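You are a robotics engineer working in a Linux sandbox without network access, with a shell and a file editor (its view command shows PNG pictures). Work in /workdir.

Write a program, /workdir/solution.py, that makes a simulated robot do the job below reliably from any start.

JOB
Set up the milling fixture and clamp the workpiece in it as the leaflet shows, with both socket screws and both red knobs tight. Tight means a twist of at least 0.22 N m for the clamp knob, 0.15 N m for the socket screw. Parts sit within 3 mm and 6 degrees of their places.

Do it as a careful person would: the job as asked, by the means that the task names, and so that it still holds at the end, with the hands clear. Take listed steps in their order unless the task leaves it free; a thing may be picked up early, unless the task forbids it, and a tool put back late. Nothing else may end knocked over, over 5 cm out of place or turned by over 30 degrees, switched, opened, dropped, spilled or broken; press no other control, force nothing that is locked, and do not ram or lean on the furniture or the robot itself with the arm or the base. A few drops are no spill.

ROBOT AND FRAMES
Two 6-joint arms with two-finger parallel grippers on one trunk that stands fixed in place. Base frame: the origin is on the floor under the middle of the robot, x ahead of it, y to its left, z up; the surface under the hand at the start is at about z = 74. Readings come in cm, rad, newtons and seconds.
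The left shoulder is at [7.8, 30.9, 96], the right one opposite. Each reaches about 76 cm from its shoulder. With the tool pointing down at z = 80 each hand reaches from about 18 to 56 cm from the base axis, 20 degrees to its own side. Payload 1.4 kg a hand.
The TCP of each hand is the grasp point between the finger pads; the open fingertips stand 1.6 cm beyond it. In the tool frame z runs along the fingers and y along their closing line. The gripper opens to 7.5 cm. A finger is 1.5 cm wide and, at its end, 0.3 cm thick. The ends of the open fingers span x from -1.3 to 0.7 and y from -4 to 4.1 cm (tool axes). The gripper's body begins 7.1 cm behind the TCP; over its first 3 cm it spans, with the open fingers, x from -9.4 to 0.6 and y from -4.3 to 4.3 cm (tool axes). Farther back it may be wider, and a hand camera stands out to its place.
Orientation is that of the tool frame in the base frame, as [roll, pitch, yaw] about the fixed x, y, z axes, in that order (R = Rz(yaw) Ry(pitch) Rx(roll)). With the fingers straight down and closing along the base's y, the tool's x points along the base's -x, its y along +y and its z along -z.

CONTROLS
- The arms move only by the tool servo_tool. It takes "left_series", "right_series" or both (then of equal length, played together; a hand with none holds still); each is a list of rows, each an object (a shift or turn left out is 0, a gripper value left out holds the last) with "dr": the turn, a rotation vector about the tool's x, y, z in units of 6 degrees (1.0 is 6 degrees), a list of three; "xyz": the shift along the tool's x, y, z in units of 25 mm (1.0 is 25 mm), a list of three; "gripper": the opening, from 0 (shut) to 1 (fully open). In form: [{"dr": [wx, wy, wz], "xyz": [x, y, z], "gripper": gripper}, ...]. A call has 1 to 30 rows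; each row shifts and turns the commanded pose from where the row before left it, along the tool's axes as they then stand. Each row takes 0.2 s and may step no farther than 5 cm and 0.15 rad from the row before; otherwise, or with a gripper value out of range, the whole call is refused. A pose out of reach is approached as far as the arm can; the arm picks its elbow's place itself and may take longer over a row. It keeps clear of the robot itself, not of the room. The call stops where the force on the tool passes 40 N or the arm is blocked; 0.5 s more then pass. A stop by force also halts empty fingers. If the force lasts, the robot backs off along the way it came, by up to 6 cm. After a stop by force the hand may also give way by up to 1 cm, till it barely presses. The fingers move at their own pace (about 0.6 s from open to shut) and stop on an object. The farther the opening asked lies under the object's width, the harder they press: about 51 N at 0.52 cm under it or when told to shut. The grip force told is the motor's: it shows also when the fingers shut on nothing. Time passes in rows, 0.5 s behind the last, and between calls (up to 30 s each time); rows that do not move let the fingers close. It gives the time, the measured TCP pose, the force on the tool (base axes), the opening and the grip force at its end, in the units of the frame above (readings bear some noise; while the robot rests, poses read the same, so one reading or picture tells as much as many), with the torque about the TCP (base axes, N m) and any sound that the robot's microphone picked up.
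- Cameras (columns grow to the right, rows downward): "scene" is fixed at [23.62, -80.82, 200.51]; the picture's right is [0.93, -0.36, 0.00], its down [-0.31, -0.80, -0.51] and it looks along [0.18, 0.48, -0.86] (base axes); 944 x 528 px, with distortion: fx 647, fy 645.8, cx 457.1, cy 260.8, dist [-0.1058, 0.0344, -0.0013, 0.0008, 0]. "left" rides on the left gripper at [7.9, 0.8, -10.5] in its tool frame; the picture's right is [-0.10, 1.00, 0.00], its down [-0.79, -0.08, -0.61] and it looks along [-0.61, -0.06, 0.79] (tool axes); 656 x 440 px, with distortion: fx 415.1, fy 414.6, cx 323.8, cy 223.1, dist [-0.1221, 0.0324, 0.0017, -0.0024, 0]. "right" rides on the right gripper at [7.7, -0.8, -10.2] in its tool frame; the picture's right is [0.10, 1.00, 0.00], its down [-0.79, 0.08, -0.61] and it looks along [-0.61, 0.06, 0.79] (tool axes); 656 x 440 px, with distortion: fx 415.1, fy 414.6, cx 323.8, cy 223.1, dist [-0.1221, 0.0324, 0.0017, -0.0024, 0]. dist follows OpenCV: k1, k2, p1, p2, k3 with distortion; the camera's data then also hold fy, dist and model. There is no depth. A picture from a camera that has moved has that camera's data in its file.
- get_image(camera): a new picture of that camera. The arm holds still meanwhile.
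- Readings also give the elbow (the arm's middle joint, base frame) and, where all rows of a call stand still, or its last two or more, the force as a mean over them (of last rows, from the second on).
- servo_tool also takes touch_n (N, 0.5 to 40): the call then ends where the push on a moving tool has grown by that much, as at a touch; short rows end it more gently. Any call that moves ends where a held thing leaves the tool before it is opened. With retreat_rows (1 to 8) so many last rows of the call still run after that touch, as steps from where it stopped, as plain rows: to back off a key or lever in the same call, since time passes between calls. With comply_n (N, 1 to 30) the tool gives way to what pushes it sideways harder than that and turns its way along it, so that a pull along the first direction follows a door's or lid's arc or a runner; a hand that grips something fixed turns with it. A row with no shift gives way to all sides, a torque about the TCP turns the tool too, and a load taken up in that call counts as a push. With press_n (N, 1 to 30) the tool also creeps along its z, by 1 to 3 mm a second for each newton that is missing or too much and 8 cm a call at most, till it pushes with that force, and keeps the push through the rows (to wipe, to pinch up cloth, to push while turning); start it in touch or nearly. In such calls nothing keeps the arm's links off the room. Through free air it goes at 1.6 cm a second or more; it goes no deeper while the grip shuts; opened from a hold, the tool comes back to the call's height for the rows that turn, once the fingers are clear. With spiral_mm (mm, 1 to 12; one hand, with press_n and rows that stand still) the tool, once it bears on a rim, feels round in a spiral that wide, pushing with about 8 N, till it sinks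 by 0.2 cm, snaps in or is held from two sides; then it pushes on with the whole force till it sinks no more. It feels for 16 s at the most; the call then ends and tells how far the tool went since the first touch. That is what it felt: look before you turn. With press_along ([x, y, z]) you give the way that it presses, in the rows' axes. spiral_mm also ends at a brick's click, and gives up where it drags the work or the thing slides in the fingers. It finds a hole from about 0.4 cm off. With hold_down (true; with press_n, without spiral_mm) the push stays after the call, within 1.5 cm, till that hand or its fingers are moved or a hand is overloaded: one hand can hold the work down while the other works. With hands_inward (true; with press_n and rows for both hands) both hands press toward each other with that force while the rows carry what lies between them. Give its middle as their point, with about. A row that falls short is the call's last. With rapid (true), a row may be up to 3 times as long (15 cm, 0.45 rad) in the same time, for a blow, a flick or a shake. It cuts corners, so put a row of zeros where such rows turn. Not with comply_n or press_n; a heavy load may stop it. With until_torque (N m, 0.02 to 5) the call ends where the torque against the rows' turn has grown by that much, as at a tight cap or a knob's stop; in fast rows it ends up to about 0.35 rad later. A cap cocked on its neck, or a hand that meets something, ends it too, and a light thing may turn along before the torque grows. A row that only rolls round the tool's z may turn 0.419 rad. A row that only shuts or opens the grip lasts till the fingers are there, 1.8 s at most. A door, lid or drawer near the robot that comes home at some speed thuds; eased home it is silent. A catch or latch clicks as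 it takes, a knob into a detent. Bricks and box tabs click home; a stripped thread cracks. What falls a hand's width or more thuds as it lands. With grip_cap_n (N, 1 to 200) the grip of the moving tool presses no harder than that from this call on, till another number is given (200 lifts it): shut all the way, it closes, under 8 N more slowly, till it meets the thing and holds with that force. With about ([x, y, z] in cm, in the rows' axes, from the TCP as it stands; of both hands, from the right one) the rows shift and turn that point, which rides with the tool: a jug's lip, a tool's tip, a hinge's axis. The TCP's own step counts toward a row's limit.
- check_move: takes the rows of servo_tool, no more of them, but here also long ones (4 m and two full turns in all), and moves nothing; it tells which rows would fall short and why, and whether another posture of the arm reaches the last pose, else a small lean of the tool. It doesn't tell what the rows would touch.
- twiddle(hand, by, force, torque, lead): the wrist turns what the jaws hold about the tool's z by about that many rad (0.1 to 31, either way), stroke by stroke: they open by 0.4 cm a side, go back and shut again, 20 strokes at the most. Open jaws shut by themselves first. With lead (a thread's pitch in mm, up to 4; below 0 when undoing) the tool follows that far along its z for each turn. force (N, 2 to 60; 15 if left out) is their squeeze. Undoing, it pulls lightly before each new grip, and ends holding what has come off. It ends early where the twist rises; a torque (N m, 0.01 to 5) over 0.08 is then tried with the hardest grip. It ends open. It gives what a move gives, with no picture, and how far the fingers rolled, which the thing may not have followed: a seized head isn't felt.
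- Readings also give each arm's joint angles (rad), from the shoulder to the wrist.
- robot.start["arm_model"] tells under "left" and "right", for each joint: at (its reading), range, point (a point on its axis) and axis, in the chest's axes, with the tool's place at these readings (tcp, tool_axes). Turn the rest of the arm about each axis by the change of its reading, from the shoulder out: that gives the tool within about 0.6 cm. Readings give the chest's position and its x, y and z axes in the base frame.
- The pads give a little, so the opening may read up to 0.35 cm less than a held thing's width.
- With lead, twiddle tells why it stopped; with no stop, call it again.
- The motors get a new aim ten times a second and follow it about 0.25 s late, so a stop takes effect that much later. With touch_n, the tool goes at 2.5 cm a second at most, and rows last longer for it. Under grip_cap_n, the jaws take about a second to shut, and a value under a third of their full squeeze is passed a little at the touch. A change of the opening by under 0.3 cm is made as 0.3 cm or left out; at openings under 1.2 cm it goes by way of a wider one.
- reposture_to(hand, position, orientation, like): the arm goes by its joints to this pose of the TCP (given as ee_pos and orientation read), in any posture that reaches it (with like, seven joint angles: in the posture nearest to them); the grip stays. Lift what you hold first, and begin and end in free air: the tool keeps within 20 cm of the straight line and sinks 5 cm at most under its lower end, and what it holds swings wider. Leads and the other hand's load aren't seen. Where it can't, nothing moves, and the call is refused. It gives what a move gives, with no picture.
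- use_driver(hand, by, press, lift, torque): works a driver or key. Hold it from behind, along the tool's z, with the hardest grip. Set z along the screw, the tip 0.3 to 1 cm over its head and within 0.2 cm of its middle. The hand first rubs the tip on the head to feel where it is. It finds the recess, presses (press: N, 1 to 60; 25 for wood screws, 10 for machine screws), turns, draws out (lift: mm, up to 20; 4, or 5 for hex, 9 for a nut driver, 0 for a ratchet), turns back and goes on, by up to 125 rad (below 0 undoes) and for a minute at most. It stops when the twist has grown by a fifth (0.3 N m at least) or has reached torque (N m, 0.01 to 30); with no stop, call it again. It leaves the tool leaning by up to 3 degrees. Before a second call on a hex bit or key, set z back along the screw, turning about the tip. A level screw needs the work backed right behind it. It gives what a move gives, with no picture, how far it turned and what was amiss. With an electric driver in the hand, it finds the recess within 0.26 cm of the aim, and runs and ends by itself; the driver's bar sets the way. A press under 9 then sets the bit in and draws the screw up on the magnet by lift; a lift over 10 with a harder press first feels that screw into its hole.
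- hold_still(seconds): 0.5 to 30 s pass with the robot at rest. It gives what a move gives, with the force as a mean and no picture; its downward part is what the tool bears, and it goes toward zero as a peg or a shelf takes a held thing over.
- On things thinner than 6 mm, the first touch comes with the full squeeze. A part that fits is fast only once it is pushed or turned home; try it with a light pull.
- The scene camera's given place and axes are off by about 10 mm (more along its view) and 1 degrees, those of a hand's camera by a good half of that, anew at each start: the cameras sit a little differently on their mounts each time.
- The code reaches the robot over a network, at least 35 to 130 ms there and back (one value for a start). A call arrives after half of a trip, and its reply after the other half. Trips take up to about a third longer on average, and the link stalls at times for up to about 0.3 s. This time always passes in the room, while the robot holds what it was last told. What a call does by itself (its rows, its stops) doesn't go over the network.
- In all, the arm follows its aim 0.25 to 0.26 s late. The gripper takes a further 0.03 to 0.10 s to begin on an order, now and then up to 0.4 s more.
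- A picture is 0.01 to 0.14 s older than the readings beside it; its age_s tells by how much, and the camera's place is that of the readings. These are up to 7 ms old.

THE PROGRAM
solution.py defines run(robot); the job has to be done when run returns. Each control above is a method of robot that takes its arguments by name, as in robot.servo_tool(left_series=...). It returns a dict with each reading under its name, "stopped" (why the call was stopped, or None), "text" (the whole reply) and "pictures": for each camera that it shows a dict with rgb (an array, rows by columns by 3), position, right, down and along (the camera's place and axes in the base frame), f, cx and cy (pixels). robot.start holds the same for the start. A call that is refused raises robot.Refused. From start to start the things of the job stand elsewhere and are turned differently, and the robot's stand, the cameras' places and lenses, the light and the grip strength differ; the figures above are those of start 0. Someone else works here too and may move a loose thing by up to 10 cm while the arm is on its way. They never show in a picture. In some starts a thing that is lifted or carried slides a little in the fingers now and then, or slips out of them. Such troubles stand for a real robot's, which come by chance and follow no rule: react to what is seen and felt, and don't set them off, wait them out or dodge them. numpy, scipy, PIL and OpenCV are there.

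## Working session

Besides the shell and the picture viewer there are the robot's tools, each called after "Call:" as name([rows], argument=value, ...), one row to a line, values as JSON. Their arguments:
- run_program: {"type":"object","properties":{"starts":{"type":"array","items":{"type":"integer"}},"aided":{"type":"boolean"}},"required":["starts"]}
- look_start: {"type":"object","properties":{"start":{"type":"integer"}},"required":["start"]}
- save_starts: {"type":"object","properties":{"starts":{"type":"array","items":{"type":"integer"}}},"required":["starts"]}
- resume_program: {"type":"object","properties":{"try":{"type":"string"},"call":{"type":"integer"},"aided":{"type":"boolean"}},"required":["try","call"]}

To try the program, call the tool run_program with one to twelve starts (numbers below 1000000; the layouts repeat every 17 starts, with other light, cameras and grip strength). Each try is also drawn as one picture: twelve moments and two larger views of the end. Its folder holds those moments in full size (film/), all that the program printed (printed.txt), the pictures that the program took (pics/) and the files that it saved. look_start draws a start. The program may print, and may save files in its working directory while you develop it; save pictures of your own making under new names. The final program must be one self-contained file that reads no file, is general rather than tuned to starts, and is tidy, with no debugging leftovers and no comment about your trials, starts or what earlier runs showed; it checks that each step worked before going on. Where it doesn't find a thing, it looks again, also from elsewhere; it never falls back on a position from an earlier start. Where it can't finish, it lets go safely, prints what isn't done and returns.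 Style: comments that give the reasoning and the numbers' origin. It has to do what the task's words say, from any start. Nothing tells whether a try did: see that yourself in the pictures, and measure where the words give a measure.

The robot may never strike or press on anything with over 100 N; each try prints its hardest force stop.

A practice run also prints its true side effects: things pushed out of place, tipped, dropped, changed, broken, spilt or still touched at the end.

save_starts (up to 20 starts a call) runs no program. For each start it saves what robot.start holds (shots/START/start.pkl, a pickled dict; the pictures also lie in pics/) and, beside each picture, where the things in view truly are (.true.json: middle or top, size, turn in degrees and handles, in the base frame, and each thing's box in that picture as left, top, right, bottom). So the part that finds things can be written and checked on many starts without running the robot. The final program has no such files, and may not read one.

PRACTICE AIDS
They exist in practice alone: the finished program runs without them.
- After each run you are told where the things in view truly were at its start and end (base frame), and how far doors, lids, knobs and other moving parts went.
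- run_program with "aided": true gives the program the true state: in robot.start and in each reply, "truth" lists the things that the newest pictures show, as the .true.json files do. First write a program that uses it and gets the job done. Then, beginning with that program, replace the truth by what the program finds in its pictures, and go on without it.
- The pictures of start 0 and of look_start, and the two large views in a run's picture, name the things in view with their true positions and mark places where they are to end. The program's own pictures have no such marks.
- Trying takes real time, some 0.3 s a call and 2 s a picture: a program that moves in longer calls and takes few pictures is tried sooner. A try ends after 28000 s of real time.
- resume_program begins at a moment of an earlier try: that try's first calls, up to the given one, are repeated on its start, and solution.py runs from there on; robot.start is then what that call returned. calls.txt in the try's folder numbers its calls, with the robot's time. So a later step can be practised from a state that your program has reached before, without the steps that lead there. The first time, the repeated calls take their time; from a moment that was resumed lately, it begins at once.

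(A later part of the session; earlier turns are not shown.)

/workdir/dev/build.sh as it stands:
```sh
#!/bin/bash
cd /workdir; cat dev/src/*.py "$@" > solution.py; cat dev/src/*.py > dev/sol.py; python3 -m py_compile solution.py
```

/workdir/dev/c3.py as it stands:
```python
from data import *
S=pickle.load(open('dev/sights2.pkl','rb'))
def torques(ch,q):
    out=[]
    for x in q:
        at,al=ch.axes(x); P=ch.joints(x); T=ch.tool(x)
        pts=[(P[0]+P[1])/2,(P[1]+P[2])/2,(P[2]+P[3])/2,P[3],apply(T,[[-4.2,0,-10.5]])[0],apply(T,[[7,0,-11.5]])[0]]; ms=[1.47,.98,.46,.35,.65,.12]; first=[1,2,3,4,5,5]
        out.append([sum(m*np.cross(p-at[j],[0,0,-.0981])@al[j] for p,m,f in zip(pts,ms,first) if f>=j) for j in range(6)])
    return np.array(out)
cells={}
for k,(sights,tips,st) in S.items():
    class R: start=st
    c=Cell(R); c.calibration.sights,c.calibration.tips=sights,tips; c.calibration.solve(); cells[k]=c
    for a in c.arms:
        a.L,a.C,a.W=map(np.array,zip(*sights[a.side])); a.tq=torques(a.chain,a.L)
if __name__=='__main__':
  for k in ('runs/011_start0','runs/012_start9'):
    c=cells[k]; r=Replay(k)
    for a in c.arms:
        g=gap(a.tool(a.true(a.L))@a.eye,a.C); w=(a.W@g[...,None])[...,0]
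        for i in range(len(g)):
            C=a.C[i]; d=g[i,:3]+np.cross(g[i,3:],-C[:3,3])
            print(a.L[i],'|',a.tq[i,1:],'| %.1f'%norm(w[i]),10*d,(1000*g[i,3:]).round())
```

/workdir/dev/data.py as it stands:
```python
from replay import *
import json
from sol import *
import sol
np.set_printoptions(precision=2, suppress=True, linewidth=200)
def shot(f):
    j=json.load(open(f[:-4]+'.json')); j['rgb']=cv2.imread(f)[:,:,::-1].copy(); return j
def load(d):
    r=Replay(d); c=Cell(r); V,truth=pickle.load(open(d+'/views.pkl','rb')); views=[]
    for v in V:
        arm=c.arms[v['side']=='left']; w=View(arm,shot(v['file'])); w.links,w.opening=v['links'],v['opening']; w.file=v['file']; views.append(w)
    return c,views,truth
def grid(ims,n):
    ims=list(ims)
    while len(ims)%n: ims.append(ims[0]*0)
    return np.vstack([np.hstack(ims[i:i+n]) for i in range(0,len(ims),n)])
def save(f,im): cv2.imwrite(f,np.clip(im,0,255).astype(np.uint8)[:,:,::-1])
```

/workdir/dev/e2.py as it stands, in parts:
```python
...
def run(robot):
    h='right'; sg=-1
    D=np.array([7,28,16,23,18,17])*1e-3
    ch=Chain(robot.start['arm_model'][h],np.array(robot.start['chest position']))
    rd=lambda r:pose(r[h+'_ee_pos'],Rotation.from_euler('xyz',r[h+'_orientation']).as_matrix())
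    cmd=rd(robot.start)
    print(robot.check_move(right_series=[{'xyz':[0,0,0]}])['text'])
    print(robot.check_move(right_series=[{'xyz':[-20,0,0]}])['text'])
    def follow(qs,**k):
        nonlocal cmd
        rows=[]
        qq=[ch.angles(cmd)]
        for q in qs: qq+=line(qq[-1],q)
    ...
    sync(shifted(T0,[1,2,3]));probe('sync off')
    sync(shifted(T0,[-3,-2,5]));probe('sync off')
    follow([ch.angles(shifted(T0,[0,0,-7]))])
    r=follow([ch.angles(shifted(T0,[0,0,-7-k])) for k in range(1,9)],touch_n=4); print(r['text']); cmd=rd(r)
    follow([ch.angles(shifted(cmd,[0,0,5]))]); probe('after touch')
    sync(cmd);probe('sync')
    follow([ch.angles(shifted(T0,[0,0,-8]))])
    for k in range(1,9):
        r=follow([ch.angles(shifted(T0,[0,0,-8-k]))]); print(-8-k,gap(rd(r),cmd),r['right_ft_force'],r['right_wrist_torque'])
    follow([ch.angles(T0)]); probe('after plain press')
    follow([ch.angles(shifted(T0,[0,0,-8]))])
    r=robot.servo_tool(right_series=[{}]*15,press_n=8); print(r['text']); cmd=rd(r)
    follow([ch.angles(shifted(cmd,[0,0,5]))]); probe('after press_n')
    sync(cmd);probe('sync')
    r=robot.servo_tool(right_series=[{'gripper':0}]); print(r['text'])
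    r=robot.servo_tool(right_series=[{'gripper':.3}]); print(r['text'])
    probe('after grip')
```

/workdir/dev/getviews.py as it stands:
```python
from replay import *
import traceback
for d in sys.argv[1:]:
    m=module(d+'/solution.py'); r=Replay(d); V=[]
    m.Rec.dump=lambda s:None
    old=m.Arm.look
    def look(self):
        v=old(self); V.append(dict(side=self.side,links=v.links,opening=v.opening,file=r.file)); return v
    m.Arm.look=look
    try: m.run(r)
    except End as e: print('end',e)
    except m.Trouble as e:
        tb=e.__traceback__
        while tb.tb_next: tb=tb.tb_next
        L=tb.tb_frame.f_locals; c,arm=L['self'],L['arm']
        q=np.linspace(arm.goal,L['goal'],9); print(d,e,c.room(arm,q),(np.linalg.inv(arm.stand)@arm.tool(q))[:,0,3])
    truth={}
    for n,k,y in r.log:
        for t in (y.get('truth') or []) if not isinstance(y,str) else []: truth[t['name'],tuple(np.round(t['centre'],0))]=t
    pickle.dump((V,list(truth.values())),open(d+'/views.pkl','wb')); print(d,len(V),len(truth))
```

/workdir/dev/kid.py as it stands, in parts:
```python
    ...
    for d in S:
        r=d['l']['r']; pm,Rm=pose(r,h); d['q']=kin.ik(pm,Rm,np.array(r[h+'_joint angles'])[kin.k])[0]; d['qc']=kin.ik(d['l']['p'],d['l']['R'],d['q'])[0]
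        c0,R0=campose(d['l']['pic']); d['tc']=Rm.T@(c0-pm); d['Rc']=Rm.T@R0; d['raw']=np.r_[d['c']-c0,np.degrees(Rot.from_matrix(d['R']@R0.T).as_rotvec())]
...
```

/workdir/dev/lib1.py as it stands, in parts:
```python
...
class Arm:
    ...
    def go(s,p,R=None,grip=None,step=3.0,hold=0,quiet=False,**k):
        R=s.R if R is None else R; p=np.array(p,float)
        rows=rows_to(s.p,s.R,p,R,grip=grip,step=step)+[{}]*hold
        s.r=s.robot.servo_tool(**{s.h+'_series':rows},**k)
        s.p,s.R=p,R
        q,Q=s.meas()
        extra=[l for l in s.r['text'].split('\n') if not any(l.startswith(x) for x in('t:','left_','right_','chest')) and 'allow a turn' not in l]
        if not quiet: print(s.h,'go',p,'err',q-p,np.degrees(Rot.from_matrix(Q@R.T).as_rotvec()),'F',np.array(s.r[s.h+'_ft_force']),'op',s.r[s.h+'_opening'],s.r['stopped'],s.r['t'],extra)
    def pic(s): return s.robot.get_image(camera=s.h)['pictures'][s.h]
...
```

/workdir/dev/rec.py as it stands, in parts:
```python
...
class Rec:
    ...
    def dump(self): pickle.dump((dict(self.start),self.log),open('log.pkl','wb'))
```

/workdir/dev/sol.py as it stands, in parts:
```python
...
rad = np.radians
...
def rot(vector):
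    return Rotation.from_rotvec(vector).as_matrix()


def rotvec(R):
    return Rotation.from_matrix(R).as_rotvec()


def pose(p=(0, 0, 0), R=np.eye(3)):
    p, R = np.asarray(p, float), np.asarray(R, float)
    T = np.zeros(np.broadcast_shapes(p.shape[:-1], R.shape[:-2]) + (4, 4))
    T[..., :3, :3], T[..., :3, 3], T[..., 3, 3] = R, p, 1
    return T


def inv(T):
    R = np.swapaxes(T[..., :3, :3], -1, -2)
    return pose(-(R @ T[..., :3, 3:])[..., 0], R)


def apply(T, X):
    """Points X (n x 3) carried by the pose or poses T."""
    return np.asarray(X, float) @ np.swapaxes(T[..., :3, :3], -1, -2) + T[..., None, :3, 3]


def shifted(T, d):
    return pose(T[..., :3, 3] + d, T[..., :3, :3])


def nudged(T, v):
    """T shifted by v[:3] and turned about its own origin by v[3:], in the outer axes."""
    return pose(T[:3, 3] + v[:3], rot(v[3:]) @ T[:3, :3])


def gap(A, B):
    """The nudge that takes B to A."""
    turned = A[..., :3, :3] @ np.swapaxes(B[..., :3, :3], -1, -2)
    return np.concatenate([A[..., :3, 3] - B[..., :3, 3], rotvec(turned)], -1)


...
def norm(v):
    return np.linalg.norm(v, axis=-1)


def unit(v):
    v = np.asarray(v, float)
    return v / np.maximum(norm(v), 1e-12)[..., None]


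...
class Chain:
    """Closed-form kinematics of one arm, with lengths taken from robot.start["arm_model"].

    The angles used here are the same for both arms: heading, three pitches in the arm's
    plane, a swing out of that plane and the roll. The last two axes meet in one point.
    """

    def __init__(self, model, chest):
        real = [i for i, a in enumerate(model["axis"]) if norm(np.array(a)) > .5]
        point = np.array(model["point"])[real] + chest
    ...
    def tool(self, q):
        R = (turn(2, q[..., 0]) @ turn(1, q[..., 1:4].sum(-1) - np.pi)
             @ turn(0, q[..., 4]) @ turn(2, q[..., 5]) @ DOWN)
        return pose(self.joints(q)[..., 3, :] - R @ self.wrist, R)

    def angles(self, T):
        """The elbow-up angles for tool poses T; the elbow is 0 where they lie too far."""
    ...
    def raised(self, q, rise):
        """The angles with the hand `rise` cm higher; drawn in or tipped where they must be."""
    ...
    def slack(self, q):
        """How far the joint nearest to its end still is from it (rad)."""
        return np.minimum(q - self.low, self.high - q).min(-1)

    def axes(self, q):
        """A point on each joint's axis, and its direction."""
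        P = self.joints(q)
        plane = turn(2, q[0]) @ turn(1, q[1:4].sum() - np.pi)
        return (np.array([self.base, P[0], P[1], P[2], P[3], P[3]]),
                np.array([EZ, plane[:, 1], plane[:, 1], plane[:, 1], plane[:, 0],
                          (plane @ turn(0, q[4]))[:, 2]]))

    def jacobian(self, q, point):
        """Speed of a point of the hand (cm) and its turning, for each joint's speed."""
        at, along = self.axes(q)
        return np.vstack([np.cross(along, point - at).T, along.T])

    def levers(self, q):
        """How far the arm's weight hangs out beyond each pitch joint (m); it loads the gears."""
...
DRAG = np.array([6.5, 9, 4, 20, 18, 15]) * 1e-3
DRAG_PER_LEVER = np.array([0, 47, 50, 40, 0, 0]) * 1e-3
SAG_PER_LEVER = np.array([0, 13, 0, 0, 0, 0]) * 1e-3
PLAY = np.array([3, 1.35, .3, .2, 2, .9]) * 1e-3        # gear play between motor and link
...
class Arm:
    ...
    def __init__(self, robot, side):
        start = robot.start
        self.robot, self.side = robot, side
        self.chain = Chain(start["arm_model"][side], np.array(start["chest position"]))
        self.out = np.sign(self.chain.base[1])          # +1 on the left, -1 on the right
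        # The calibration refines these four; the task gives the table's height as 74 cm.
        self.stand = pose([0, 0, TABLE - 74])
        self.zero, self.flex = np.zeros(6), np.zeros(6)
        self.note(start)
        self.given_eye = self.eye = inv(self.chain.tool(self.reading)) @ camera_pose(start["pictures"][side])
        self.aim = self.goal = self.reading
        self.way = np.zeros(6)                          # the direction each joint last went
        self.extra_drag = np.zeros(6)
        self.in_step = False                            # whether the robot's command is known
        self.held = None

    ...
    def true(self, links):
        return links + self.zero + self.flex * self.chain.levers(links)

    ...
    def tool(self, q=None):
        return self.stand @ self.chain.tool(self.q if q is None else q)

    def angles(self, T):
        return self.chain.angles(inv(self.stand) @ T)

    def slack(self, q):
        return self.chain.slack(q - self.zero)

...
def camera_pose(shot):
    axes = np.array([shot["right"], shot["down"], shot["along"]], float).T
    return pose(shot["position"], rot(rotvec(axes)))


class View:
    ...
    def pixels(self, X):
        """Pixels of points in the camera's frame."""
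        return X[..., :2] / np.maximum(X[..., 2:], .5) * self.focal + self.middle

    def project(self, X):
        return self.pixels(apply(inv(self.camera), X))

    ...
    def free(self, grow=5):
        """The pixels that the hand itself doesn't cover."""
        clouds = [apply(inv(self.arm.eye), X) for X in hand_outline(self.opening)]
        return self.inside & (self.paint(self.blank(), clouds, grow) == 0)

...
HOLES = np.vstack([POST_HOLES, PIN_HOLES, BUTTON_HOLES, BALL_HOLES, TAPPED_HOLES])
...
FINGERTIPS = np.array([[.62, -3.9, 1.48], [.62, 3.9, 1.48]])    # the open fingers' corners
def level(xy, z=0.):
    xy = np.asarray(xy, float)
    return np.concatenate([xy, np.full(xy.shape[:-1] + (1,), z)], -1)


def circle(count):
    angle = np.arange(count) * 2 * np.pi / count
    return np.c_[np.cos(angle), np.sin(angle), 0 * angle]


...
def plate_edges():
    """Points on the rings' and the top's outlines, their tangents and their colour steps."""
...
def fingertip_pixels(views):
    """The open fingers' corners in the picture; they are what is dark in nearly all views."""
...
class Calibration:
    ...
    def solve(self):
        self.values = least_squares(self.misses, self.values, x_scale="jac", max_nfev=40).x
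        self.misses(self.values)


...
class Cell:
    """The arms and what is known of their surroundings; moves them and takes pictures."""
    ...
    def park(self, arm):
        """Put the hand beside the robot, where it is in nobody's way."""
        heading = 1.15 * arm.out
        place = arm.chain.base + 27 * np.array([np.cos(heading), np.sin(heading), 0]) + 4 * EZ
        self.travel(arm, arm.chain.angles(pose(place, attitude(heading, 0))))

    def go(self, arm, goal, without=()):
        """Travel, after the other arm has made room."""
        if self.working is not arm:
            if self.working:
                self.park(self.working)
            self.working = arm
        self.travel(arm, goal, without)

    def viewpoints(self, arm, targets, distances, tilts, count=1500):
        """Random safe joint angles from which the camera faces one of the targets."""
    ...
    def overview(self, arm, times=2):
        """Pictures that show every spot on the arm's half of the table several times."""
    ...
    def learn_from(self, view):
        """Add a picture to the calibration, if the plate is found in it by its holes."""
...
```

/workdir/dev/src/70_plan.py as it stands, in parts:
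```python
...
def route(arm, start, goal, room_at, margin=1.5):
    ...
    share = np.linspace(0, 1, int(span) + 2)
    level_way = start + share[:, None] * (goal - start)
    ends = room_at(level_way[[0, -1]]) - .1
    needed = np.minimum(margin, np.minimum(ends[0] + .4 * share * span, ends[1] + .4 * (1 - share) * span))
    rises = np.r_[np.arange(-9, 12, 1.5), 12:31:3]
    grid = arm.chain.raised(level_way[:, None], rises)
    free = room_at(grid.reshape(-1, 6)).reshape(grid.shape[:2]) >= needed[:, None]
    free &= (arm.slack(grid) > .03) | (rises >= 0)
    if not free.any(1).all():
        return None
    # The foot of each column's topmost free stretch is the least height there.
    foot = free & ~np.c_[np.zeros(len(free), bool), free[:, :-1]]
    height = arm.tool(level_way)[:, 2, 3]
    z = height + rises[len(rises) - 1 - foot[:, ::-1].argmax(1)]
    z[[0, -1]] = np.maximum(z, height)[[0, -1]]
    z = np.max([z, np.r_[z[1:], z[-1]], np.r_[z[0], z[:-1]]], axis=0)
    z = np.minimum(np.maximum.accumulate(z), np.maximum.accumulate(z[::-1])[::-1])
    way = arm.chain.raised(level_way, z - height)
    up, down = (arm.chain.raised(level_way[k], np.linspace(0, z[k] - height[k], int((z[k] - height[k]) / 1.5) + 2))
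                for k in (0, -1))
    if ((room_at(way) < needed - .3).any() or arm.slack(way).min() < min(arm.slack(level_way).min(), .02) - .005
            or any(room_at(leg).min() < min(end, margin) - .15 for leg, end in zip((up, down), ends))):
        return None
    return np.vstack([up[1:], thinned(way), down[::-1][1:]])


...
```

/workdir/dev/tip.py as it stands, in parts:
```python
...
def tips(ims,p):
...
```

```bash
cd /workdir && python3 - <<'E'
p='dev/src/70_plan.py'; s=open(p).read()
a=s.index('    if not free.any(1).all():'); b=s.index('    way = arm.chain.raised(level_way, z - height)')
s=s[:a]+'''    # The cheapest chain of free cells; within a column it may climb while the cells are free.
    cost, came = np.where(rises == 0, 0, np.inf), []
    for column in free:
        stretch = np.where(column, np.cumsum(~column), np.nan)
        total = np.where(stretch[:, None] == stretch, cost + .3 * abs(rises[:, None] - rises), np.inf)
        cost = total.min(1) + .5 * rises
        came.append(total.argmin(1))
    chain = [list(rises).index(0)]
    if np.isinf(cost[chain[0]]):
        return None
    for before in came[::-1]:
        chain.insert(0, before[chain[0]])
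    height = arm.tool(level_way)[:, 2, 3]
    z = height + np.maximum(rises[chain[:-1]], rises[chain[1:]])
    z = np.minimum(np.maximum.accumulate(z), np.maximum.accumulate(z[::-1])[::-1])     # no dips
'''+s[b:]
open(p,'w').write(s)
E
cat > dev/mock.py <<'E'
"""Kinematic stand-in for the robot: no pictures, no contact."""
from data import *
class Mock:
    class Refused(Exception): pass
    def __init__(self,s):
        self.start=pickle.load(open(f'/workdir/shots/{s}/start.pkl','rb')); st=self.start
        self.ch={h:Chain(st['arm_model'][h],np.array(st['chest position'])) for h in ('left','right')}
        self.T={h:pose(st[h+'_ee_pos'],Rotation.from_euler('xyz',st[h+'_orientation']).as_matrix()) for h in self.ch}
        self.q={h:self.ch[h].angles(self.T[h]) for h in self.ch}; self.open={h:7.5 for h in self.ch}; self.t=0; self.n=0
        self.eye={h:inv(self.T[h])@camera_pose(st['pictures'][h]) for h in self.ch}
    def slide(self,h):
        ch=self.ch[h]; a=ch.angles(self.T[h]); lev=ch.levers(self.q[h]); D=DRAG+DRAG_PER_LEVER*abs(lev); a=a+SAG_PER_LEVER*lev
        assert ch.slack(ch.angles(self.T[h]))>-.003,('limit',ch.angles(self.T[h]))
        self.q[h]=np.clip(self.q[h],a-D,a+D)
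    def reply(self):
        r={'t':self.t,'stopped':None,'text':''}; self.n+=1
        for h in self.ch:
            T=self.ch[h].tool(self.q[h])
            r.update({h+'_ee_pos':T[:3,3],h+'_orientation':Rotation.from_matrix(T[:3,:3]).as_euler('xyz'),h+'_opening':self.open[h],h+'_grasp_force':0,h+'_ft_force':[0,0,0],h+'_wrist_torque':[0,0,0],h+'_joint angles':[0]*7})
        return r
    def servo_tool(self,**k):
        for h in self.ch:
            rows=k.get(h+'_series',[]); assert len(rows)<=30
            for row in rows:
                d=np.array(row.get('xyz',[0,0,0]))*2.5; w=np.array(row.get('dr',[0,0,0]))*rad(6); assert norm(d)<=5 and norm(w)<=.15
                self.T[h]=self.T[h]@pose(d,rot(w)); self.slide(h); self.t+=.2
                if 'gripper' in row: self.open[h]=7.5*row['gripper']
        self.t+=.6
        return self.reply()
    def hold_still(self,seconds): self.t+=seconds; return self.reply()
    def reposture_to(self,hand,position,orientation,like=None):
        self.T[hand]=pose(position,Rotation.from_euler('xyz',orientation).as_matrix()); self.slide(hand); self.t+=.7; return self.reply()
    def get_image(self,camera):
        C=self.ch[camera].tool(self.q[camera])@self.eye[camera]
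        return {'pictures':{camera:dict(self.start['pictures'][camera],position=C[:3,3],right=C[:3,0],down=C[:3,1],along=C[:3,2])}}
E
cat > /tmp/x.py <<'E'
import sys; sys.path.insert(0,'/workdir/dev')
from mock import *
for s in range(17):
    r=Mock(s); c=Cell(r); c.random=np.random.default_rng(s)
    for arm in sorted(c.arms, key=lambda arm: -arm.out * arm.tool()[1, 3]): c.park(arm)
    n=[len(c.overview(a)) for a in c.arms]
    for a in c.arms: a.stand=shifted(a.stand,[-47,5,0])
    for a in c.arms:
        q=c.viewpoints(a, level(HOLES[2:6]), (20, 38), (-.2, .8), 5000)
        for x in q[:8]: c.go(a,x)
    print(s,n,round(r.t),end='; ')
E
dev/build.sh; time python3 /tmp/x.py
cat > dev/c1.py <<'E'
from data import *
S=pickle.load(open('dev/sights2.pkl','rb')); out={k:v for k,v in S.items() if 'old' in k}
for d in [f'runs/013_start{s}' for s in (14,)]:
    c,views,truth=load(d)
    for arm in c.arms:
        own=[v for v in views if v.arm is arm]
        c.calibration.tips[arm.side]=fingertip_pixels(own[:13])
        ok=[c.learn_from(v) for v in own]; c.calibration.solve()
        print(d,''.join('x' if o else '.' for o in ok))
    out[d]=(c.calibration.sights,c.calibration.tips,dict(c.robot.start))
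pickle.dump(out,open('dev/sights2.pkl','wb'))
E
python3 dev/c1.py
cat > dev/c4.py <<'E'
from c3 import *
feats={'tq':lambda a:a.tq/np.array([1,8,5,.5,.15,.07]),'sg':lambda a:np.tanh(a.tq/.02),'sin':lambda a:np.sin(a.L),'cos':lambda a:np.cos(a.L),'sin2':lambda a:np.sin(2*a.L),'cos2':lambda a:np.cos(2*a.L),'lin':lambda a:a.L}
for use in ([],['tq'],['sg'],['tq','sg'],['tq','lin'],['tq','sin','cos'],['tq','sin2','cos2']):
  print(use)
  for k,c in cells.items():
    def f(v):
        out=[v]; n=12+6*len(use)
        for a,own,(stand,eye) in zip(c.arms,v[6:].reshape(2,-1),c.calibration.nominal):
            st=nudged(stand,v[:6]*[100,100,1,.003,.003,.3]); E=nudged(eye,own[6:12]*([.6]*3+[.012]*3))
            q=a.L+own[:6]*.035+sum(feats[u](a)*own[12+6*i:18+6*i]*.008 for i,u in enumerate(use))
            m=(a.W@gap(st@a.chain.tool(q)@E,a.C)[...,None])[...,0]; out.append((m/(1+(norm(m)[:,None]/8)**2)**.35).ravel())
            X=apply(inv(E),FINGERTIPS); out.append((X[:,:2]/X[:,2:]-c.calibration.tips[a.side]).ravel()/.0015)
        return np.concatenate(out)
    v=np.zeros(6+2*(12+6*len(use))); v[:6]=c.calibration.values[:6]
    r=least_squares(f,v,x_scale='jac'); v=r.x
    print('  ',k[-6:],round(r.cost),'%.2f'%r.fun[len(v):].std(),(v[3:5]*3).round(),*[(8*o[12:]).round().astype(int) for o in v[6:].reshape(2,-1)])
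E
python3 dev/c4.py
```

```text
0 [15, 14] 194; 1 [13, 14] 180; 2 [14, 13] 174; 3 [14, 14] 182; 4 [13, 15] 182; 5 [13, 13] 178; 6 [15, 14] 186; 7 [15, 13] 187; 8 [13, 14] 174; 9 [13, 13] 178; 10 [12, 14] 171; 11 [15, 14] 182; 12 [13, 14] 170; 13 [14, 15] 193; 14 [14, 14] 182; 15 [14, 13] 179; 16 [15, 13] 185; runs/013_start14 ..x.....xxxxx.xxxxxxxxxxxxxxxxxxxxxxxxx.xxxx.xxxxxxxxxx
runs/013_start14 .....x....x.xxxxxxxxxxxx.xx...xxxxxxxx.xxxxx..xx.xxxxxx.x
[]
   old0 317 1.08 [ 1. -7.] [] []
   old1 263 0.98 [-1. -2.] [] []
   old6 425 1.25 [-2. -4.] [] []
   tart14 801 1.76 [ -1. -12.] [] []
['tq']
   old0 276 1.00 [  2. -12.] [0 9 1 2 3 1] [ 0  1 -1  0  1  1]
   old1 213 0.87 [-2. -7.] [ 0  4 -1  1  2  0] [ 0  6 -3  3  3  1]
   old6 368 1.15 [-4. -7.] [ 0  4 -1  0  0  1] [  0  11 -12   4   2   1]
   tart14 656 1.59 [ -1. -15.] [0 8 3 3 3 0] [0 6 0 4 2 1]
['sg']
   old0 304 1.06 [ 1. -9.] [ 0  1  0 -1  1  0] [0 1 1 0 0 1]
   old1 233 0.92 [-2. -4.] [0 0 0 0 1 0] [0 0 0 1 1 1]
   old6 413 1.23 [-3. -4.] [0 0 0 1 0 0] [ 0  0  0 -3  0  1]
   tart14 752 1.70 [ -1. -14.] [0 1 0 1 2 0] [0 1 0 5 1 1]
['tq', 'sg']
   old0 273 0.99 [  2. -12.] [ 0  9  1  2  3  2  0  0  0 -3  0 -1] [ 0  1 -1  0  2  1  0  1  1  0 -1  0]
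   old1 204 0.85 [-2. -6.] [ 0  4 -2  1  3  2  0  0  0  0  0 -1] [ 0  5 -5  2  3 -1  0  0  0  1  0  2]
   old6 366 1.15 [-4. -7.] [ 0  4 -1  0  0  2  0  0  0  1  0 -1] [  0  11 -11   4   2  -1   0  -1   0  -3   0   2]
   tart14 651 1.58 [ -1. -15.] [ 0  8  3  3  3  1  0  0  0  0  0 -1] [ 0  6  0  4  2 -1  0  0  0  0  0  2]
['tq', 'lin']
   old0 267 0.97 [  2. -13.] [ 0 10  4  0  3  2  2  0  0 -3 -2  1] [ 0  2 -4  0  0  2  3 -2 -3 -2 -5  0]
   old1 192 0.82 [-2. -8.] [ 0  4  1 -2  0  0  0  1  1 -3 -8  0] [  0   7   0   2   1   1  -2  -2  -3  -4 -11   0]
   old6 345 1.11 [-4. -7.] [ 0  3  4 -5 -2  2  3  2  0 -5 -5  0] [  0  -2 -14   7   2   1  -2   2  -9  -4   0  -1]
   tart14 640 1.57 [ -1. -15.] [ 0  5  0  3  2  0  0  0 -3 -1 -3  0] [ 0  3 -4  6  3  0  1 -1 -4  1  2 -1]
['tq', 'sin', 'cos']
   old0 258 0.95 [  2. -13.] [ 0  8  4  0  3  2  5  1  0 -1 -1  1  4  0  0  3  4 -1] [ 0 -4 -4  1  0  2 -7  1  4 -7 -4  1 15 -3  5 -3  7 -1]
   old1 185 0.80 [-2. -8.] [ 0  2  0 -1  0  1 -1  3  3 -3 -7  0 -1 -2  0  1 -1  0] [  0   0  -4   3   1   1  -6   3   4  -3 -11   0   5  -3   4   1  -1  -1]
   old6 335 1.09 [-4. -7.] [ 0  2  5 -5 -2  2  1  3  1 -3 -5  1 -5 -2  0  4 -2  0] [  0   6   1   2   2   1  -3  -2  -9 -19  -2   0   0   4   5  -1   7  -1]
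   tart14 630 1.55 [ -1. -16.] [ 0  5  2  3  2  0  0  2 -4  1 -4  0  0  3  2  2  0 -1] [  0   5   5   4   2   0  -4   5 -12   1   1  -1   7  14  -1   2  -2   0]
['tq', 'sin2', 'cos2']
   old0 248 0.94 [  2. -12.] [ 0  4  5  0  3  1  4  2  0  1 -1  0  1 -1  0  2  1  0] [  0  -5  -2   1   0   2 -10  -2   4  -5  -2   0   5  -4  -2   3   0   0]
   old1 180 0.80 [-2. -8.] [ 0  6  0 -2  0  1 -2 -1  0 -1 -4  1  0 -1 -1  2  0  0] [ 0  0 -5  3  0  1 -3  0  2 -1 -7  0  0 -3 -2  1 -1  0]
   old6 334 1.10 [-4. -8.] [ 0  0  5 -5 -2  1 -1  1  0  1 -3  0 -2 -2  0  3 -1  0] [ 0 11  7 -1  1  1  0 -6  3 -8 -2  0 -1  0  1  9  3  0]
   tart14 626 1.55 [ -1. -16.] [ 0  8  2  3  2  0  0  0  0  0 -2  0  0  1  1 -1  0 -1] [ 0  6  8  3  2  1 -3  6 -2  2  0  0  2  4  5  0 -1  0]
real	0m34.390s
user	1m1.188s
sys	0m1.082s
```

```bash
cd /workdir && cat > dev/c5.py <<'E'
from data import *
c,views,truth=load('runs/013_start14')
S=pickle.load(open('dev/sights2.pkl','rb'))['runs/013_start14']; c.calibration.sights,c.calibration.tips=S[:2]; c.calibration.solve()
R=[]
for a in c.arms:
    for L,C,W in S[0][a.side]:
        v=[v for v in views if np.allclose(v.links,L)][0]; g=gap(v.camera,C); R.append((norm(W@g),v,C,g))
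R.sort(key=lambda x:-x[0]); print(np.array([r[0] for r in R]).round(1))
X,T,P=plate_edges(); ims=[]
for e,v,C,g in R[:6]:
    print(v.links,g[:3],g[3:]*1000)
    u=v.project(X); m=np.clip(np.median(u,0).astype(int),[160,110],v.size-[160,110]); o=m-[160,110]
    im=cv2.resize(v.rgb[o[1]:o[1]+220,o[0]:o[0]+320],None,fx=2,fy=2,interpolation=cv2.INTER_CUBIC); im=np.clip(255*(im/255)**.7,0,255).astype(np.uint8)
    for U,col in ((u,(255,0,0)),(v.pixels(apply(inv(C),X)),(0,255,0))):
        for p in (U-o)*2+.5: cv2.circle(im,tuple(np.round(p).astype(int)),0,col,1)
    ims.append(im)
save('v/a.png',grid(ims,3))
E
python3 dev/c5.py
```

```text
[11.  10.8  9.   8.5  8.2  7.8  7.5  7.5  7.4  6.4  6.1  6.   6.   5.9  5.8  5.8  5.7  5.7  5.6  5.6  5.5  5.5  5.5  5.4  5.3  5.1  5.   4.9  4.8  4.6  4.5  4.5  4.5  4.5  4.4  4.3  4.2  4.1  4.1
  4.   4.   4.   3.9  3.8  3.8  3.7  3.6  3.5  3.4  3.2  3.2  3.1  3.   2.9  2.9  2.8  2.8  2.6  2.6  2.5  2.4  2.4  2.4  2.3  2.3  2.2  2.2  2.1  2.1  2.1  2.   1.9  1.9  1.7  1.7  1.6  1.6  1.6
  1.5  1.2  1.2  1.1  0.8]
[-0.76  0.56  1.29  0.7   0.18 -0.89] [0.12 0.14 0.03] [ 2.18 -1.39  6.64]
[-0.72  0.49  1.42  0.71  0.17  1.47] [-0.2  -0.25 -0.06] [ 2.27  1.15 -2.9 ]
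[0.39 1.02 0.44 1.61 0.04 1.69] [ 0.14 -0.17 -0.04] [-2.8   4.27 -4.96]
[ 0.29  0.78  0.81  1.36 -0.01  1.29] [-0.14 -0.33 -0.36] [13.49 -5.6  -0.89]
[-0.63  1.02  0.44  1.41 -0.26 -1.73] [ 0.    0.1  -0.34] [-13.97   2.24   0.67]
[0.36 1.01 0.53 1.38 0.34 0.04] [0.06 0.15 0.01] [2.08 2.52 3.8 ]
```

View /workdir/v/a.png

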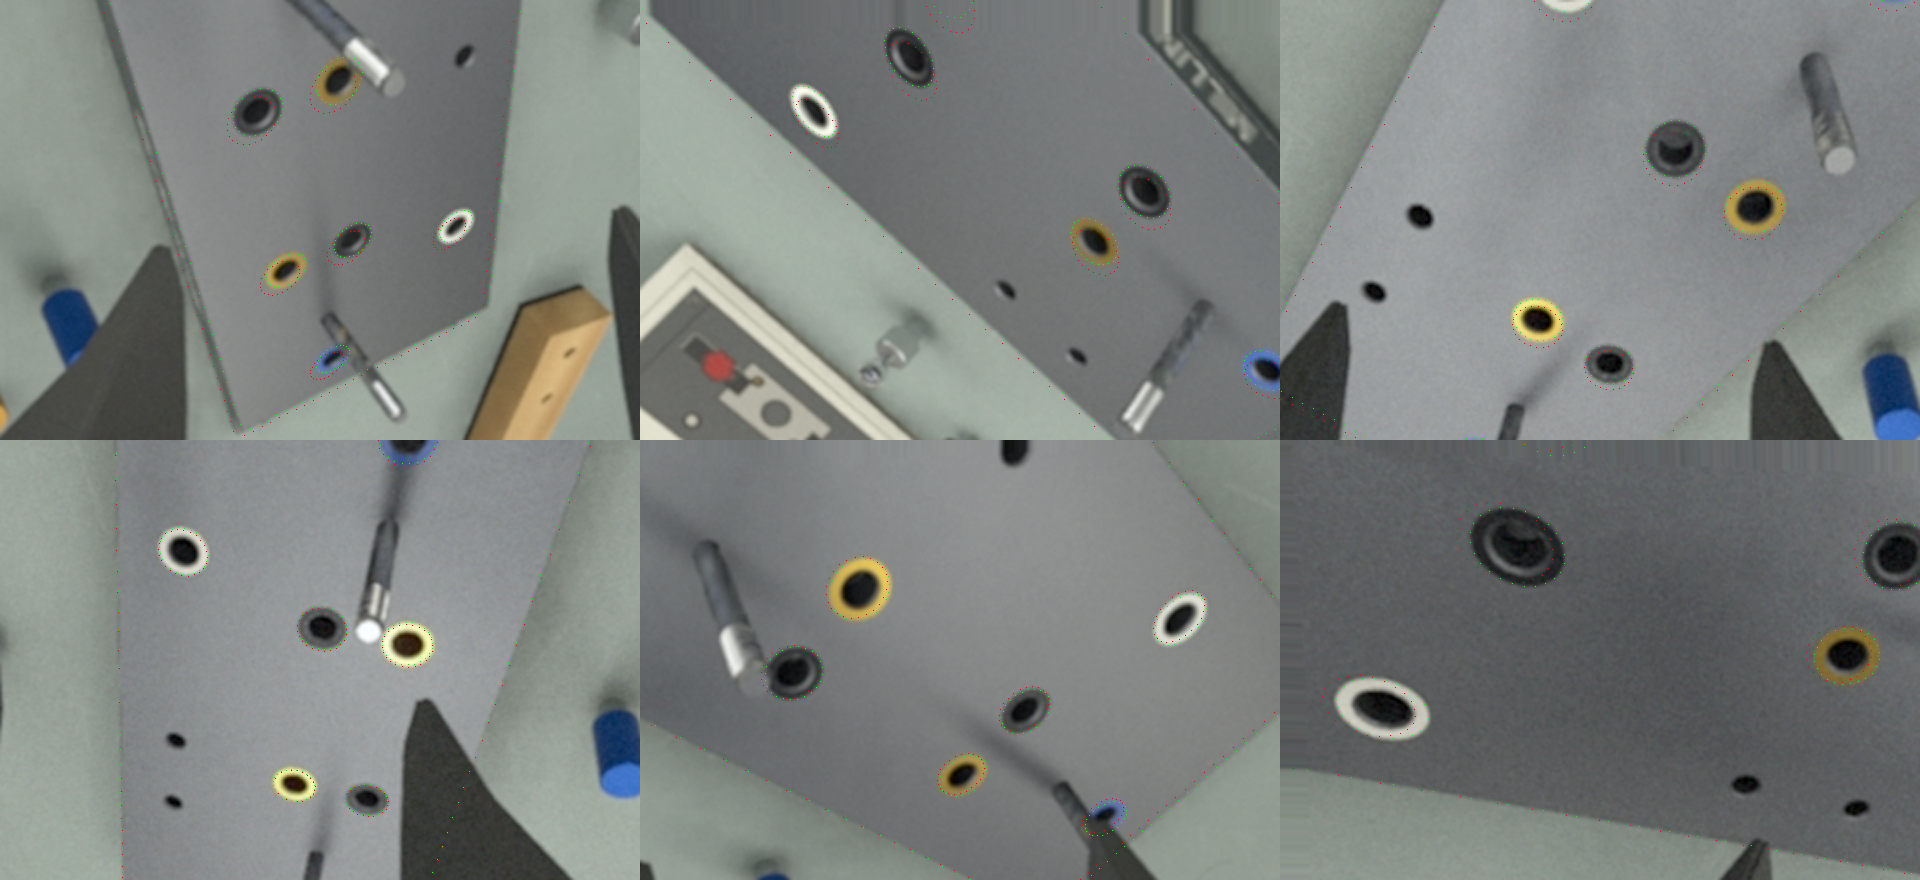

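```bash
cd /workdir && cat > dev/c6.py <<'E'
from c3 import *
for k,c in cells.items():
  for play in (0,1):
    def f(v,show=False):
        out=[v]
        for a,own,(stand,eye) in zip(c.arms,v[6:].reshape(2,-1),c.calibration.nominal):
            st=nudged(stand,v[:6]*[100,100,1,.003,.003,.3]); E=nudged(eye,own[6:12]*([.6]*3+[.012]*3))
            q=a.L+own[:6]*.035+a.tq/np.array([1,8,5,.5,.15,.07])*own[12:]*.008
            g=gap(st@a.chain.tool(q)@E,a.C)
            m=(a.W2@g[...,None])[...,0]; out.append((m/(1+(norm(m)[:,None]/8)**2)**.35).ravel())
            X=apply(inv(E),FINGERTIPS); out.append((X[:,:2]/X[:,2:]-c.calibration.tips[a.side]).ravel()/.0015)
            if show:
                est=np.array([1000*(J.T@W.T@W@x)*SG**2 for J,W,x in zip(a.J,a.W2,g)]); print('    sd',est.std(0), np.sort(est[:,0]).round()[::3])
        return np.concatenate(out)
    SG=np.array([3,2,2,2,3,3])*1e-3*play
    for a in c.arms:
        a.J=np.array([np.kron(np.eye(2),a.stand[:3,:3])@a.chain.jacobian(q,apply(inv(a.stand),[C[:3,3]])[0]) for q,C in zip(a.true(a.L),a.C)])
        a.W2=np.array([np.linalg.cholesky(np.linalg.inv(np.linalg.inv(W.T@W)+J*SG**2@J.T)).T for W,J in zip(a.W,a.J)])
    v=np.zeros(42); v[:6]=c.calibration.values[:6]
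    r=least_squares(f,v,x_scale='jac'); v=r.x
    print('  ',k[-6:],round(r.cost),'%.2f'%r.fun[len(v):].std(),(v[3:5]*3).round(),*[(8*o[12:]).round().astype(int) for o in v[6:].reshape(2,-1)])
    if play: f(v,True)
E
python3 dev/c6.py
```

```text
   old0 276 1.00 [  2. -12.] [0 9 1 2 3 1] [ 0  1 -1  0  1  1]
   old0 96 0.57 [-1. -7.] [ 0  8 -1  2  2  1] [ 0  2  1  1 -1  2]
    sd [1.1  0.44 0.47 0.59 0.73 0.86] [-1. -1. -1. -1. -1. -0. -0. -0. -0. -0.  0.  1.  1.  1.  2.]
    sd [1.33 0.93 0.72 0.8  1.79 1.49] [-2. -2. -1. -1. -1. -1. -0. -0.  0.  0.  1.  1.  2.  3.]
   old1 213 0.87 [-2. -7.] [ 0  4 -1  1  2  0] [ 0  6 -3  3  3  1]
   old1 76 0.51 [-2. -3.] [0 3 0 0 2 0] [ 0  4 -1  2  2  0]
    sd [0.61 0.51 0.4  0.4  0.79 1.34] [-1. -1. -1. -0. -0. -0. -0. -0.  0.  0.  0.  0.  1.  1.  1.]
    sd [0.82 0.54 0.49 0.75 1.31 1.16] [-1. -1. -1. -1. -0. -0. -0. -0. -0.  0.  0.  0.  1.  1.  2.]
   old6 368 1.15 [-4. -7.] [ 0  4 -1  0  0  1] [  0  11 -12   4   2   1]
   old6 120 0.64 [-4. -3.] [ 0  4  0  0 -1  1] [ 0  8 -3  4  1  1]
    sd [0.81 0.42 0.54 0.61 1.13 1.18] [-2. -1. -1. -1. -0. -0. -0. -0. -0.  0.  0.  0.  0.  1.  2.]
    sd [1.34 0.91 0.86 1.11 2.06 1.49] [-4. -2. -1. -1. -1. -0. -0. -0.  0.  0.  1.  1.  1.  2.]
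   tart14 656 1.59 [ -1. -15.] [0 8 3 3 3 0] [0 6 0 4 2 1]
   tart14 227 0.91 [ -3. -13.] [0 6 2 2 2 0] [0 5 1 4 1 1]
    sd [1.72 0.96 0.75 1.02 2.06 1.1 ] [-6. -2. -2. -1. -1. -1. -0. -0.  0.  1.  1.  1.  1.  2.  3.]
    sd [2.36 1.38 0.99 1.58 2.5  1.73] [-5. -3. -2. -2. -1. -1. -0.  0.  1.  1.  2.  3.  5.]
```

```bash
cd /workdir && sed -i "s/V.append(dict(side=self.side,links=v.links,/V.append(dict(side=self.side,aim=self.aim,reading=self.reading,links=v.links,/" dev/getviews.py && python3 dev/getviews.py runs/013_start14 | tail -1 && cat > dev/c7.py <<'E'
from c3 import *
D=pickle.load(open('dev/D3.pkl','rb')); V=pickle.load(open('runs/013_start14/views.pkl','rb'))[0]
for k,c in cells.items():
    for a in c.arms:
        if 'old' in k:
            st=c.robot.start; m=st['arm_model'][a.side]; real=[0,1,3,4,5,6]; ax=unit(np.array(m['axis'])[real]); sign=np.sign((a.chain.axes(a.chain.angles(pose(m['tcp']+np.array(st['chest position']),rot(rotvec(np.array(m['tool_axes']).T)))))[1]*ax).sum(1))
            a.d=np.array([(np.array(d['qc'])-d['q'])*sign for d in D[int(k[3:]),a.side]]); a.R=a.L+PLAY*np.sign(a.d)
        else:
            vs=[[v for v in V if np.allclose(v['links'],L)][0] for L in a.L]; a.R=np.array([v['reading'] for v in vs]); a.d=np.array([v['aim']-v['reading'] for v in vs])
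    if 'old' not in k: print(np.sort(a.d*1000,0)[::4].T.round())
S=np.array([1,8,5,.5,.15,.07])
feats={'tq':lambda a:a.tq/S,'sd':lambda a:np.sign(a.d),'d':lambda a:a.d/[.0065,.028,.016,.023,.018,.015]}
for K in (5,10,20,40): feats[f's{K}']=lambda a,K=K:np.tanh((a.tq+a.d*np.array([100,100,100,K,K,K]))/(.005*K))
for use in (['tq','sd'],['tq','d'],['tq','s5'],['tq','s10'],['tq','s20'],['tq','s40'],['tq','s10','d']):
  print(use)
  for k,c in cells.items():
    F=[[feats[u](a) for u in use] for a in c.arms]
    def f(v):
        out=[v]
        for a,own,(stand,eye),FF in zip(c.arms,v[6:].reshape(2,-1),c.calibration.nominal,F):
            st=nudged(stand,v[:6]*[100,100,1,.003,.003,.3]); E=nudged(eye,own[6:12]*([.6]*3+[.012]*3))
            q=a.R+own[:6]*.035+sum(x*own[12+6*i:18+6*i]*.005 for i,x in enumerate(FF))
            m=(a.W@gap(st@a.chain.tool(q)@E,a.C)[...,None])[...,0]; out.append((m/(1+(norm(m)[:,None]/8)**2)**.35).ravel())
            X=apply(inv(E),FINGERTIPS); out.append((X[:,:2]/X[:,2:]-c.calibration.tips[a.side]).ravel()/.0015)
        return np.concatenate(out)
    v=np.zeros(6+2*(12+6*len(use))); v[:6]=c.calibration.values[:6]
    r=least_squares(f,v,x_scale='jac'); v=r.x
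    print('  ',k[-6:],round(r.cost),'%.2f'%r.fun[len(v):].std(),(v[3:5]*3).round(),*[(5*o[12:]).round(1) for o in v[6:].reshape(2,-1)])
E
python3 dev/c7.py
```

```text
runs/013_start14 112 17
[[-10.  -6.  -5.  -3.  -2.  -0.   1.   2.   5.   6.]
 [-52. -43. -40. -34. -22.  20.  22.  26.  27.  33.]
 [-37. -29. -22. -13.  -5.   9.  12.  16.  19.  24.]
 [-33. -20. -17. -15.  -9.   3.  16.  20.  21.  28.]
 [-21. -17. -16. -14. -12.  12.  15.  16.  18.  20.]
 [-14. -13. -11.  -8.  -7.  11.  13.  16.  18.  19.]]
['tq', 'sd']
   old0 248 0.94 [  2. -12.] [-0.   8.9 -0.5  2.3  3.   0.5 -2.7 -1.3 -0.6 -0.8 -2.3 -1.5] [-0.   1.1 -0.6 -0.1  1.   0.9 -3.  -1.4 -0.5 -0.6 -2.6 -1.6]
   old1 174 0.78 [-2. -6.] [ 0.   3.7 -1.   0.7  1.9  0.2 -3.2 -1.4 -0.3 -0.6 -2.3 -1.8] [ 0.   5.8 -1.2  2.4  2.9  0.7 -2.9 -1.3 -0.6 -0.9 -2.5 -1.8]
   old6 313 1.06 [-4. -7.] [-0.   4.8  2.6 -0.8 -0.3  0.5 -3.  -1.6 -0.4 -0.9 -2.6 -1.4] [-0.   8.7 -8.2  3.   1.1  1.2 -2.5 -0.4  0.2 -0.3 -2.1 -1.6]
   tart14 597 1.51 [ -1. -15.] [-0.   7.5  2.5  2.6  2.7 -0.1 -2.7 -1.  -0.5 -0.8 -2.  -1.4] [ 0.   6.5  1.9  3.2  2.2  0.8 -2.1 -1.9 -0.1 -0.3 -1.3 -1. ]
['tq', 'd']
   old0 265 0.97 [  1. -12.] [ 0.  10.2  0.8  2.5  2.7  0.3 -2.5 -1.4 -0.6 -0.9 -2.3 -1.6] [-0.   2.5  0.2 -0.2  0.5  1.3 -3.  -1.7 -0.7 -0.9 -2.7 -1.4]
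   old1 191 0.82 [-2. -7.] [-0.   4.1 -0.5  0.9  1.7  0.2 -2.7 -1.5 -0.4 -0.7 -2.4 -1.6] [ 0.   6.4  0.3  2.6  2.3  0.7 -3.  -1.5 -0.6 -1.  -2.5 -1.5]
   old6 325 1.08 [-3. -7.] [-0.   5.5  2.4 -0.3 -0.1  0.4 -2.5 -1.7 -0.5 -1.  -2.  -1.5] [-0.   9.3 -8.2  3.2  0.6  0.9 -2.9 -0.5  0.  -0.5 -2.1 -1.5]
   tart14 561 1.46 [ -1. -15.] [-0.   8.   1.7  2.7  2.5  0.2 -2.7 -1.1 -0.6 -1.1 -2.  -1.6] [-0.   6.6  0.9  3.3  1.5  0.7 -3.3 -1.8 -0.4 -0.7 -2.6 -0.9]
['tq', 's5']
   old0 410 1.23 [  1. -11.] [ 0.   7.5 -2.2  3.3  6.1  0.8 -2.5 -0.1  0.2 -0.9 -2.1 -1.5] [ 0.   0.2 -4.7  0.9  3.5  1.5 -2.4  0.2  0.4  0.1 -1.8 -1.3]
   old1 348 1.12 [-1. -6.] [ 0.   2.2 -2.8  2.   4.8  0.3 -2.7  0.   0.5  0.  -2.  -1.8] [-0.   3.8 -2.2  2.9  5.5  0.9 -2.7 -0.   0.1 -1.1 -2.5 -1.8]
   old6 468 1.30 [-3. -7.] [ 0.   2.4 -4.7  0.2  2.1  0.9 -2.7 -0.   0.3 -4.9 -2.4 -1.6] [-0.   7.2 -8.6  2.6  2.6  1.4 -2.2 -0.2  0.1 -1.1 -1.9 -1.5]
   tart14 770 1.72 [ -2. -15.] [ 0.   6.   3.3  2.2  5.4  0.8 -2.6  0.1 -0.1  0.1 -1.9 -1.6] [ 0.   4.  -4.1  4.3  4.7  1.4 -2.2  0.2  0.1  0.8 -1.9 -1. ]
['tq', 's10']
   old0 357 1.14 [  1. -12.] [ 0.   7.2 -3.3  3.4  3.7  0.4 -2.8 -0.1  0.2 -0.7 -2.5 -1.6] [ 0.  -0.4 -3.5  0.9  2.   1.1 -2.9  0.2  0.4 -4.9 -2.5 -1.6]
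   old1 293 1.03 [-1. -7.] [ 0.   2.1 -2.6  2.3  3.1  0.1 -3.2  0.1  0.5 -1.  -2.4 -1.9] [-0.   3.8 -2.2  3.2  3.4  0.7 -2.9 -0.   0.1 -1.3 -2.6 -1.8]
   old6 432 1.25 [-4. -8.] [-0.   2.6 -3.9  0.8  0.2  0.3 -3.  -0.   0.2 -2.1 -2.7 -1.7] [-0.   7.4 -8.7  2.7  1.4  1.2 -2.5 -0.2  0.1 -0.  -2.2 -1.6]
   tart14 728 1.67 [ -2. -15.] [-0.   6.5  4.8  3.4  4.1  0.1 -2.8  0.1 -0.2 -1.6 -1.8 -1.5] [ 0.   4.  -3.6  4.4  3.3  1.1 -2.2  0.2  0.1 -9.2 -1.5 -0.8]
['tq', 's20']
   old0 329 1.09 [  1. -12.] [ 0.   8.  -1.2  3.6  2.9  0.5 -2.8 -0.1  0.1 -0.8 -2.4 -1.6] [-0.   0.4 -3.5  1.8  1.4  1.  -3.1  0.2  0.3 -1.2 -2.6 -1.6]
   old1 272 0.99 [-1. -7.] [-0.   2.2 -3.3  2.6  2.3  0.1 -3.3  0.   0.3 -1.3 -2.5 -2. ] [ 0.   4.  -1.   3.1  2.7  0.8 -3.  -0.   0.  -1.  -2.6 -1.8]
   old6 396 1.20 [-3. -7.] [-0.   3.2 -5.7  1.3 -0.2  0.4 -3.1 -0.   0.2 -1.6 -2.8 -1.7] [ 0.   8.1 -9.6  4.   1.   1.1 -2.6 -0.3  0.1 -0.8 -2.3 -1.6]
   tart14 702 1.64 [ -2. -15.] [ 0.   6.2  2.6  3.1  2.7 -0.1 -2.8  0.1 -0.1 -1.1 -2.1 -1.5] [-0.   3.8 -3.7  4.5  2.   1.  -2.3  0.2  0.1 -1.6 -1.6 -0.9]
['tq', 's40']
   old0 315 1.07 [  1. -12.] [-0.   8.2 -2.6  2.6  2.8  0.6 -2.9 -0.1  0.2 -0.8 -2.3 -1.5] [-0.   0.4 -3.1  0.6  1.2  1.1 -3.1  0.2  0.3 -1.1 -2.6 -1.6]
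   old1 258 0.96 [-1. -7.] [-0.   2.3 -3.8  1.3  2.1  0.1 -3.3  0.   0.5 -1.  -2.5 -1.9] [ 0.   4.3  0.2  2.2  2.6  0.8 -3.  -0.   0.  -1.  -2.7 -1.7]
   old6 371 1.16 [-3. -7.] [-0.   3.6 -1.6 -0.7 -0.   0.4 -3.1 -0.1  0.1 -1.6 -2.7 -1.5] [ 0.   8.4 -9.4  3.3  0.9  1.1 -2.9 -0.3  0.1 -0.8 -2.6 -1.7]
   tart14 680 1.61 [ -1. -15.] [ 0.   6.8  2.1  2.9  2.6  0.  -2.9  0.1 -0.1 -1.  -2.1 -1.4] [-0.   4.2 -5.3  4.6  1.8  1.  -2.6  0.2  0.1 -1.3 -1.7 -0.9]
['tq', 's10', 'd']
   old0 228 0.90 [  1. -12.] [ 0.   9.3  0.7  2.2  3.1  0.4 -2.2 -0.1  0.1  0.2 -1.2  0.3 -0.7 -1.4 -0.6 -1.  -1.3 -1.9] [ 0.   2.3  0.5  0.1  0.6  1.  -1.9  0.1  0.3 -0.1  0.4 -0.3 -1.2 -1.7 -0.7 -0.9 -3.2 -1.2]
   old1 155 0.74 [-2. -7.] [ 0.   4.1  0.1  1.   2.4  0.  -3.4  0.  -0.1  0.2 -1.2  0.   0.2 -1.5 -0.4 -0.8 -1.3 -1.6] [-0.   6.   0.4  2.7  2.7  0.7 -2.4 -0.1  0.  -0.2 -0.8 -1.5 -0.6 -1.5 -0.6 -1.  -1.9 -0.2]
   old6 294 1.02 [-4. -7.] [ 0.   5.5  2.2 -0.4 -0.2  0.4 -2.3 -0.1  0.1 -0.1 -1.5 -0.1 -0.6 -1.6 -0.5 -0.9 -0.9 -1.4] [-0.   9.4 -8.4  2.9  0.5  1.  -1.3 -0.3  0.1  1.3  1.8 -0.6 -1.5 -0.6 -0.1 -0.7 -3.7 -1. ]
   tart14 543 1.44 [ -1. -15.] [ 0.   7.6  2.9  3.1  2.7  0.1 -1.3  0.1 -0.1 -0.7 -0.  -0.2 -1.5 -1.1 -0.6 -0.8 -2.  -1.3] [ 0.   6.1  1.   3.3  2.2  0.5 -0.7  0.2  0.  -2.7 -0.7  0.9 -2.5 -1.8 -0.4 -0.7 -1.7 -1.9]
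```

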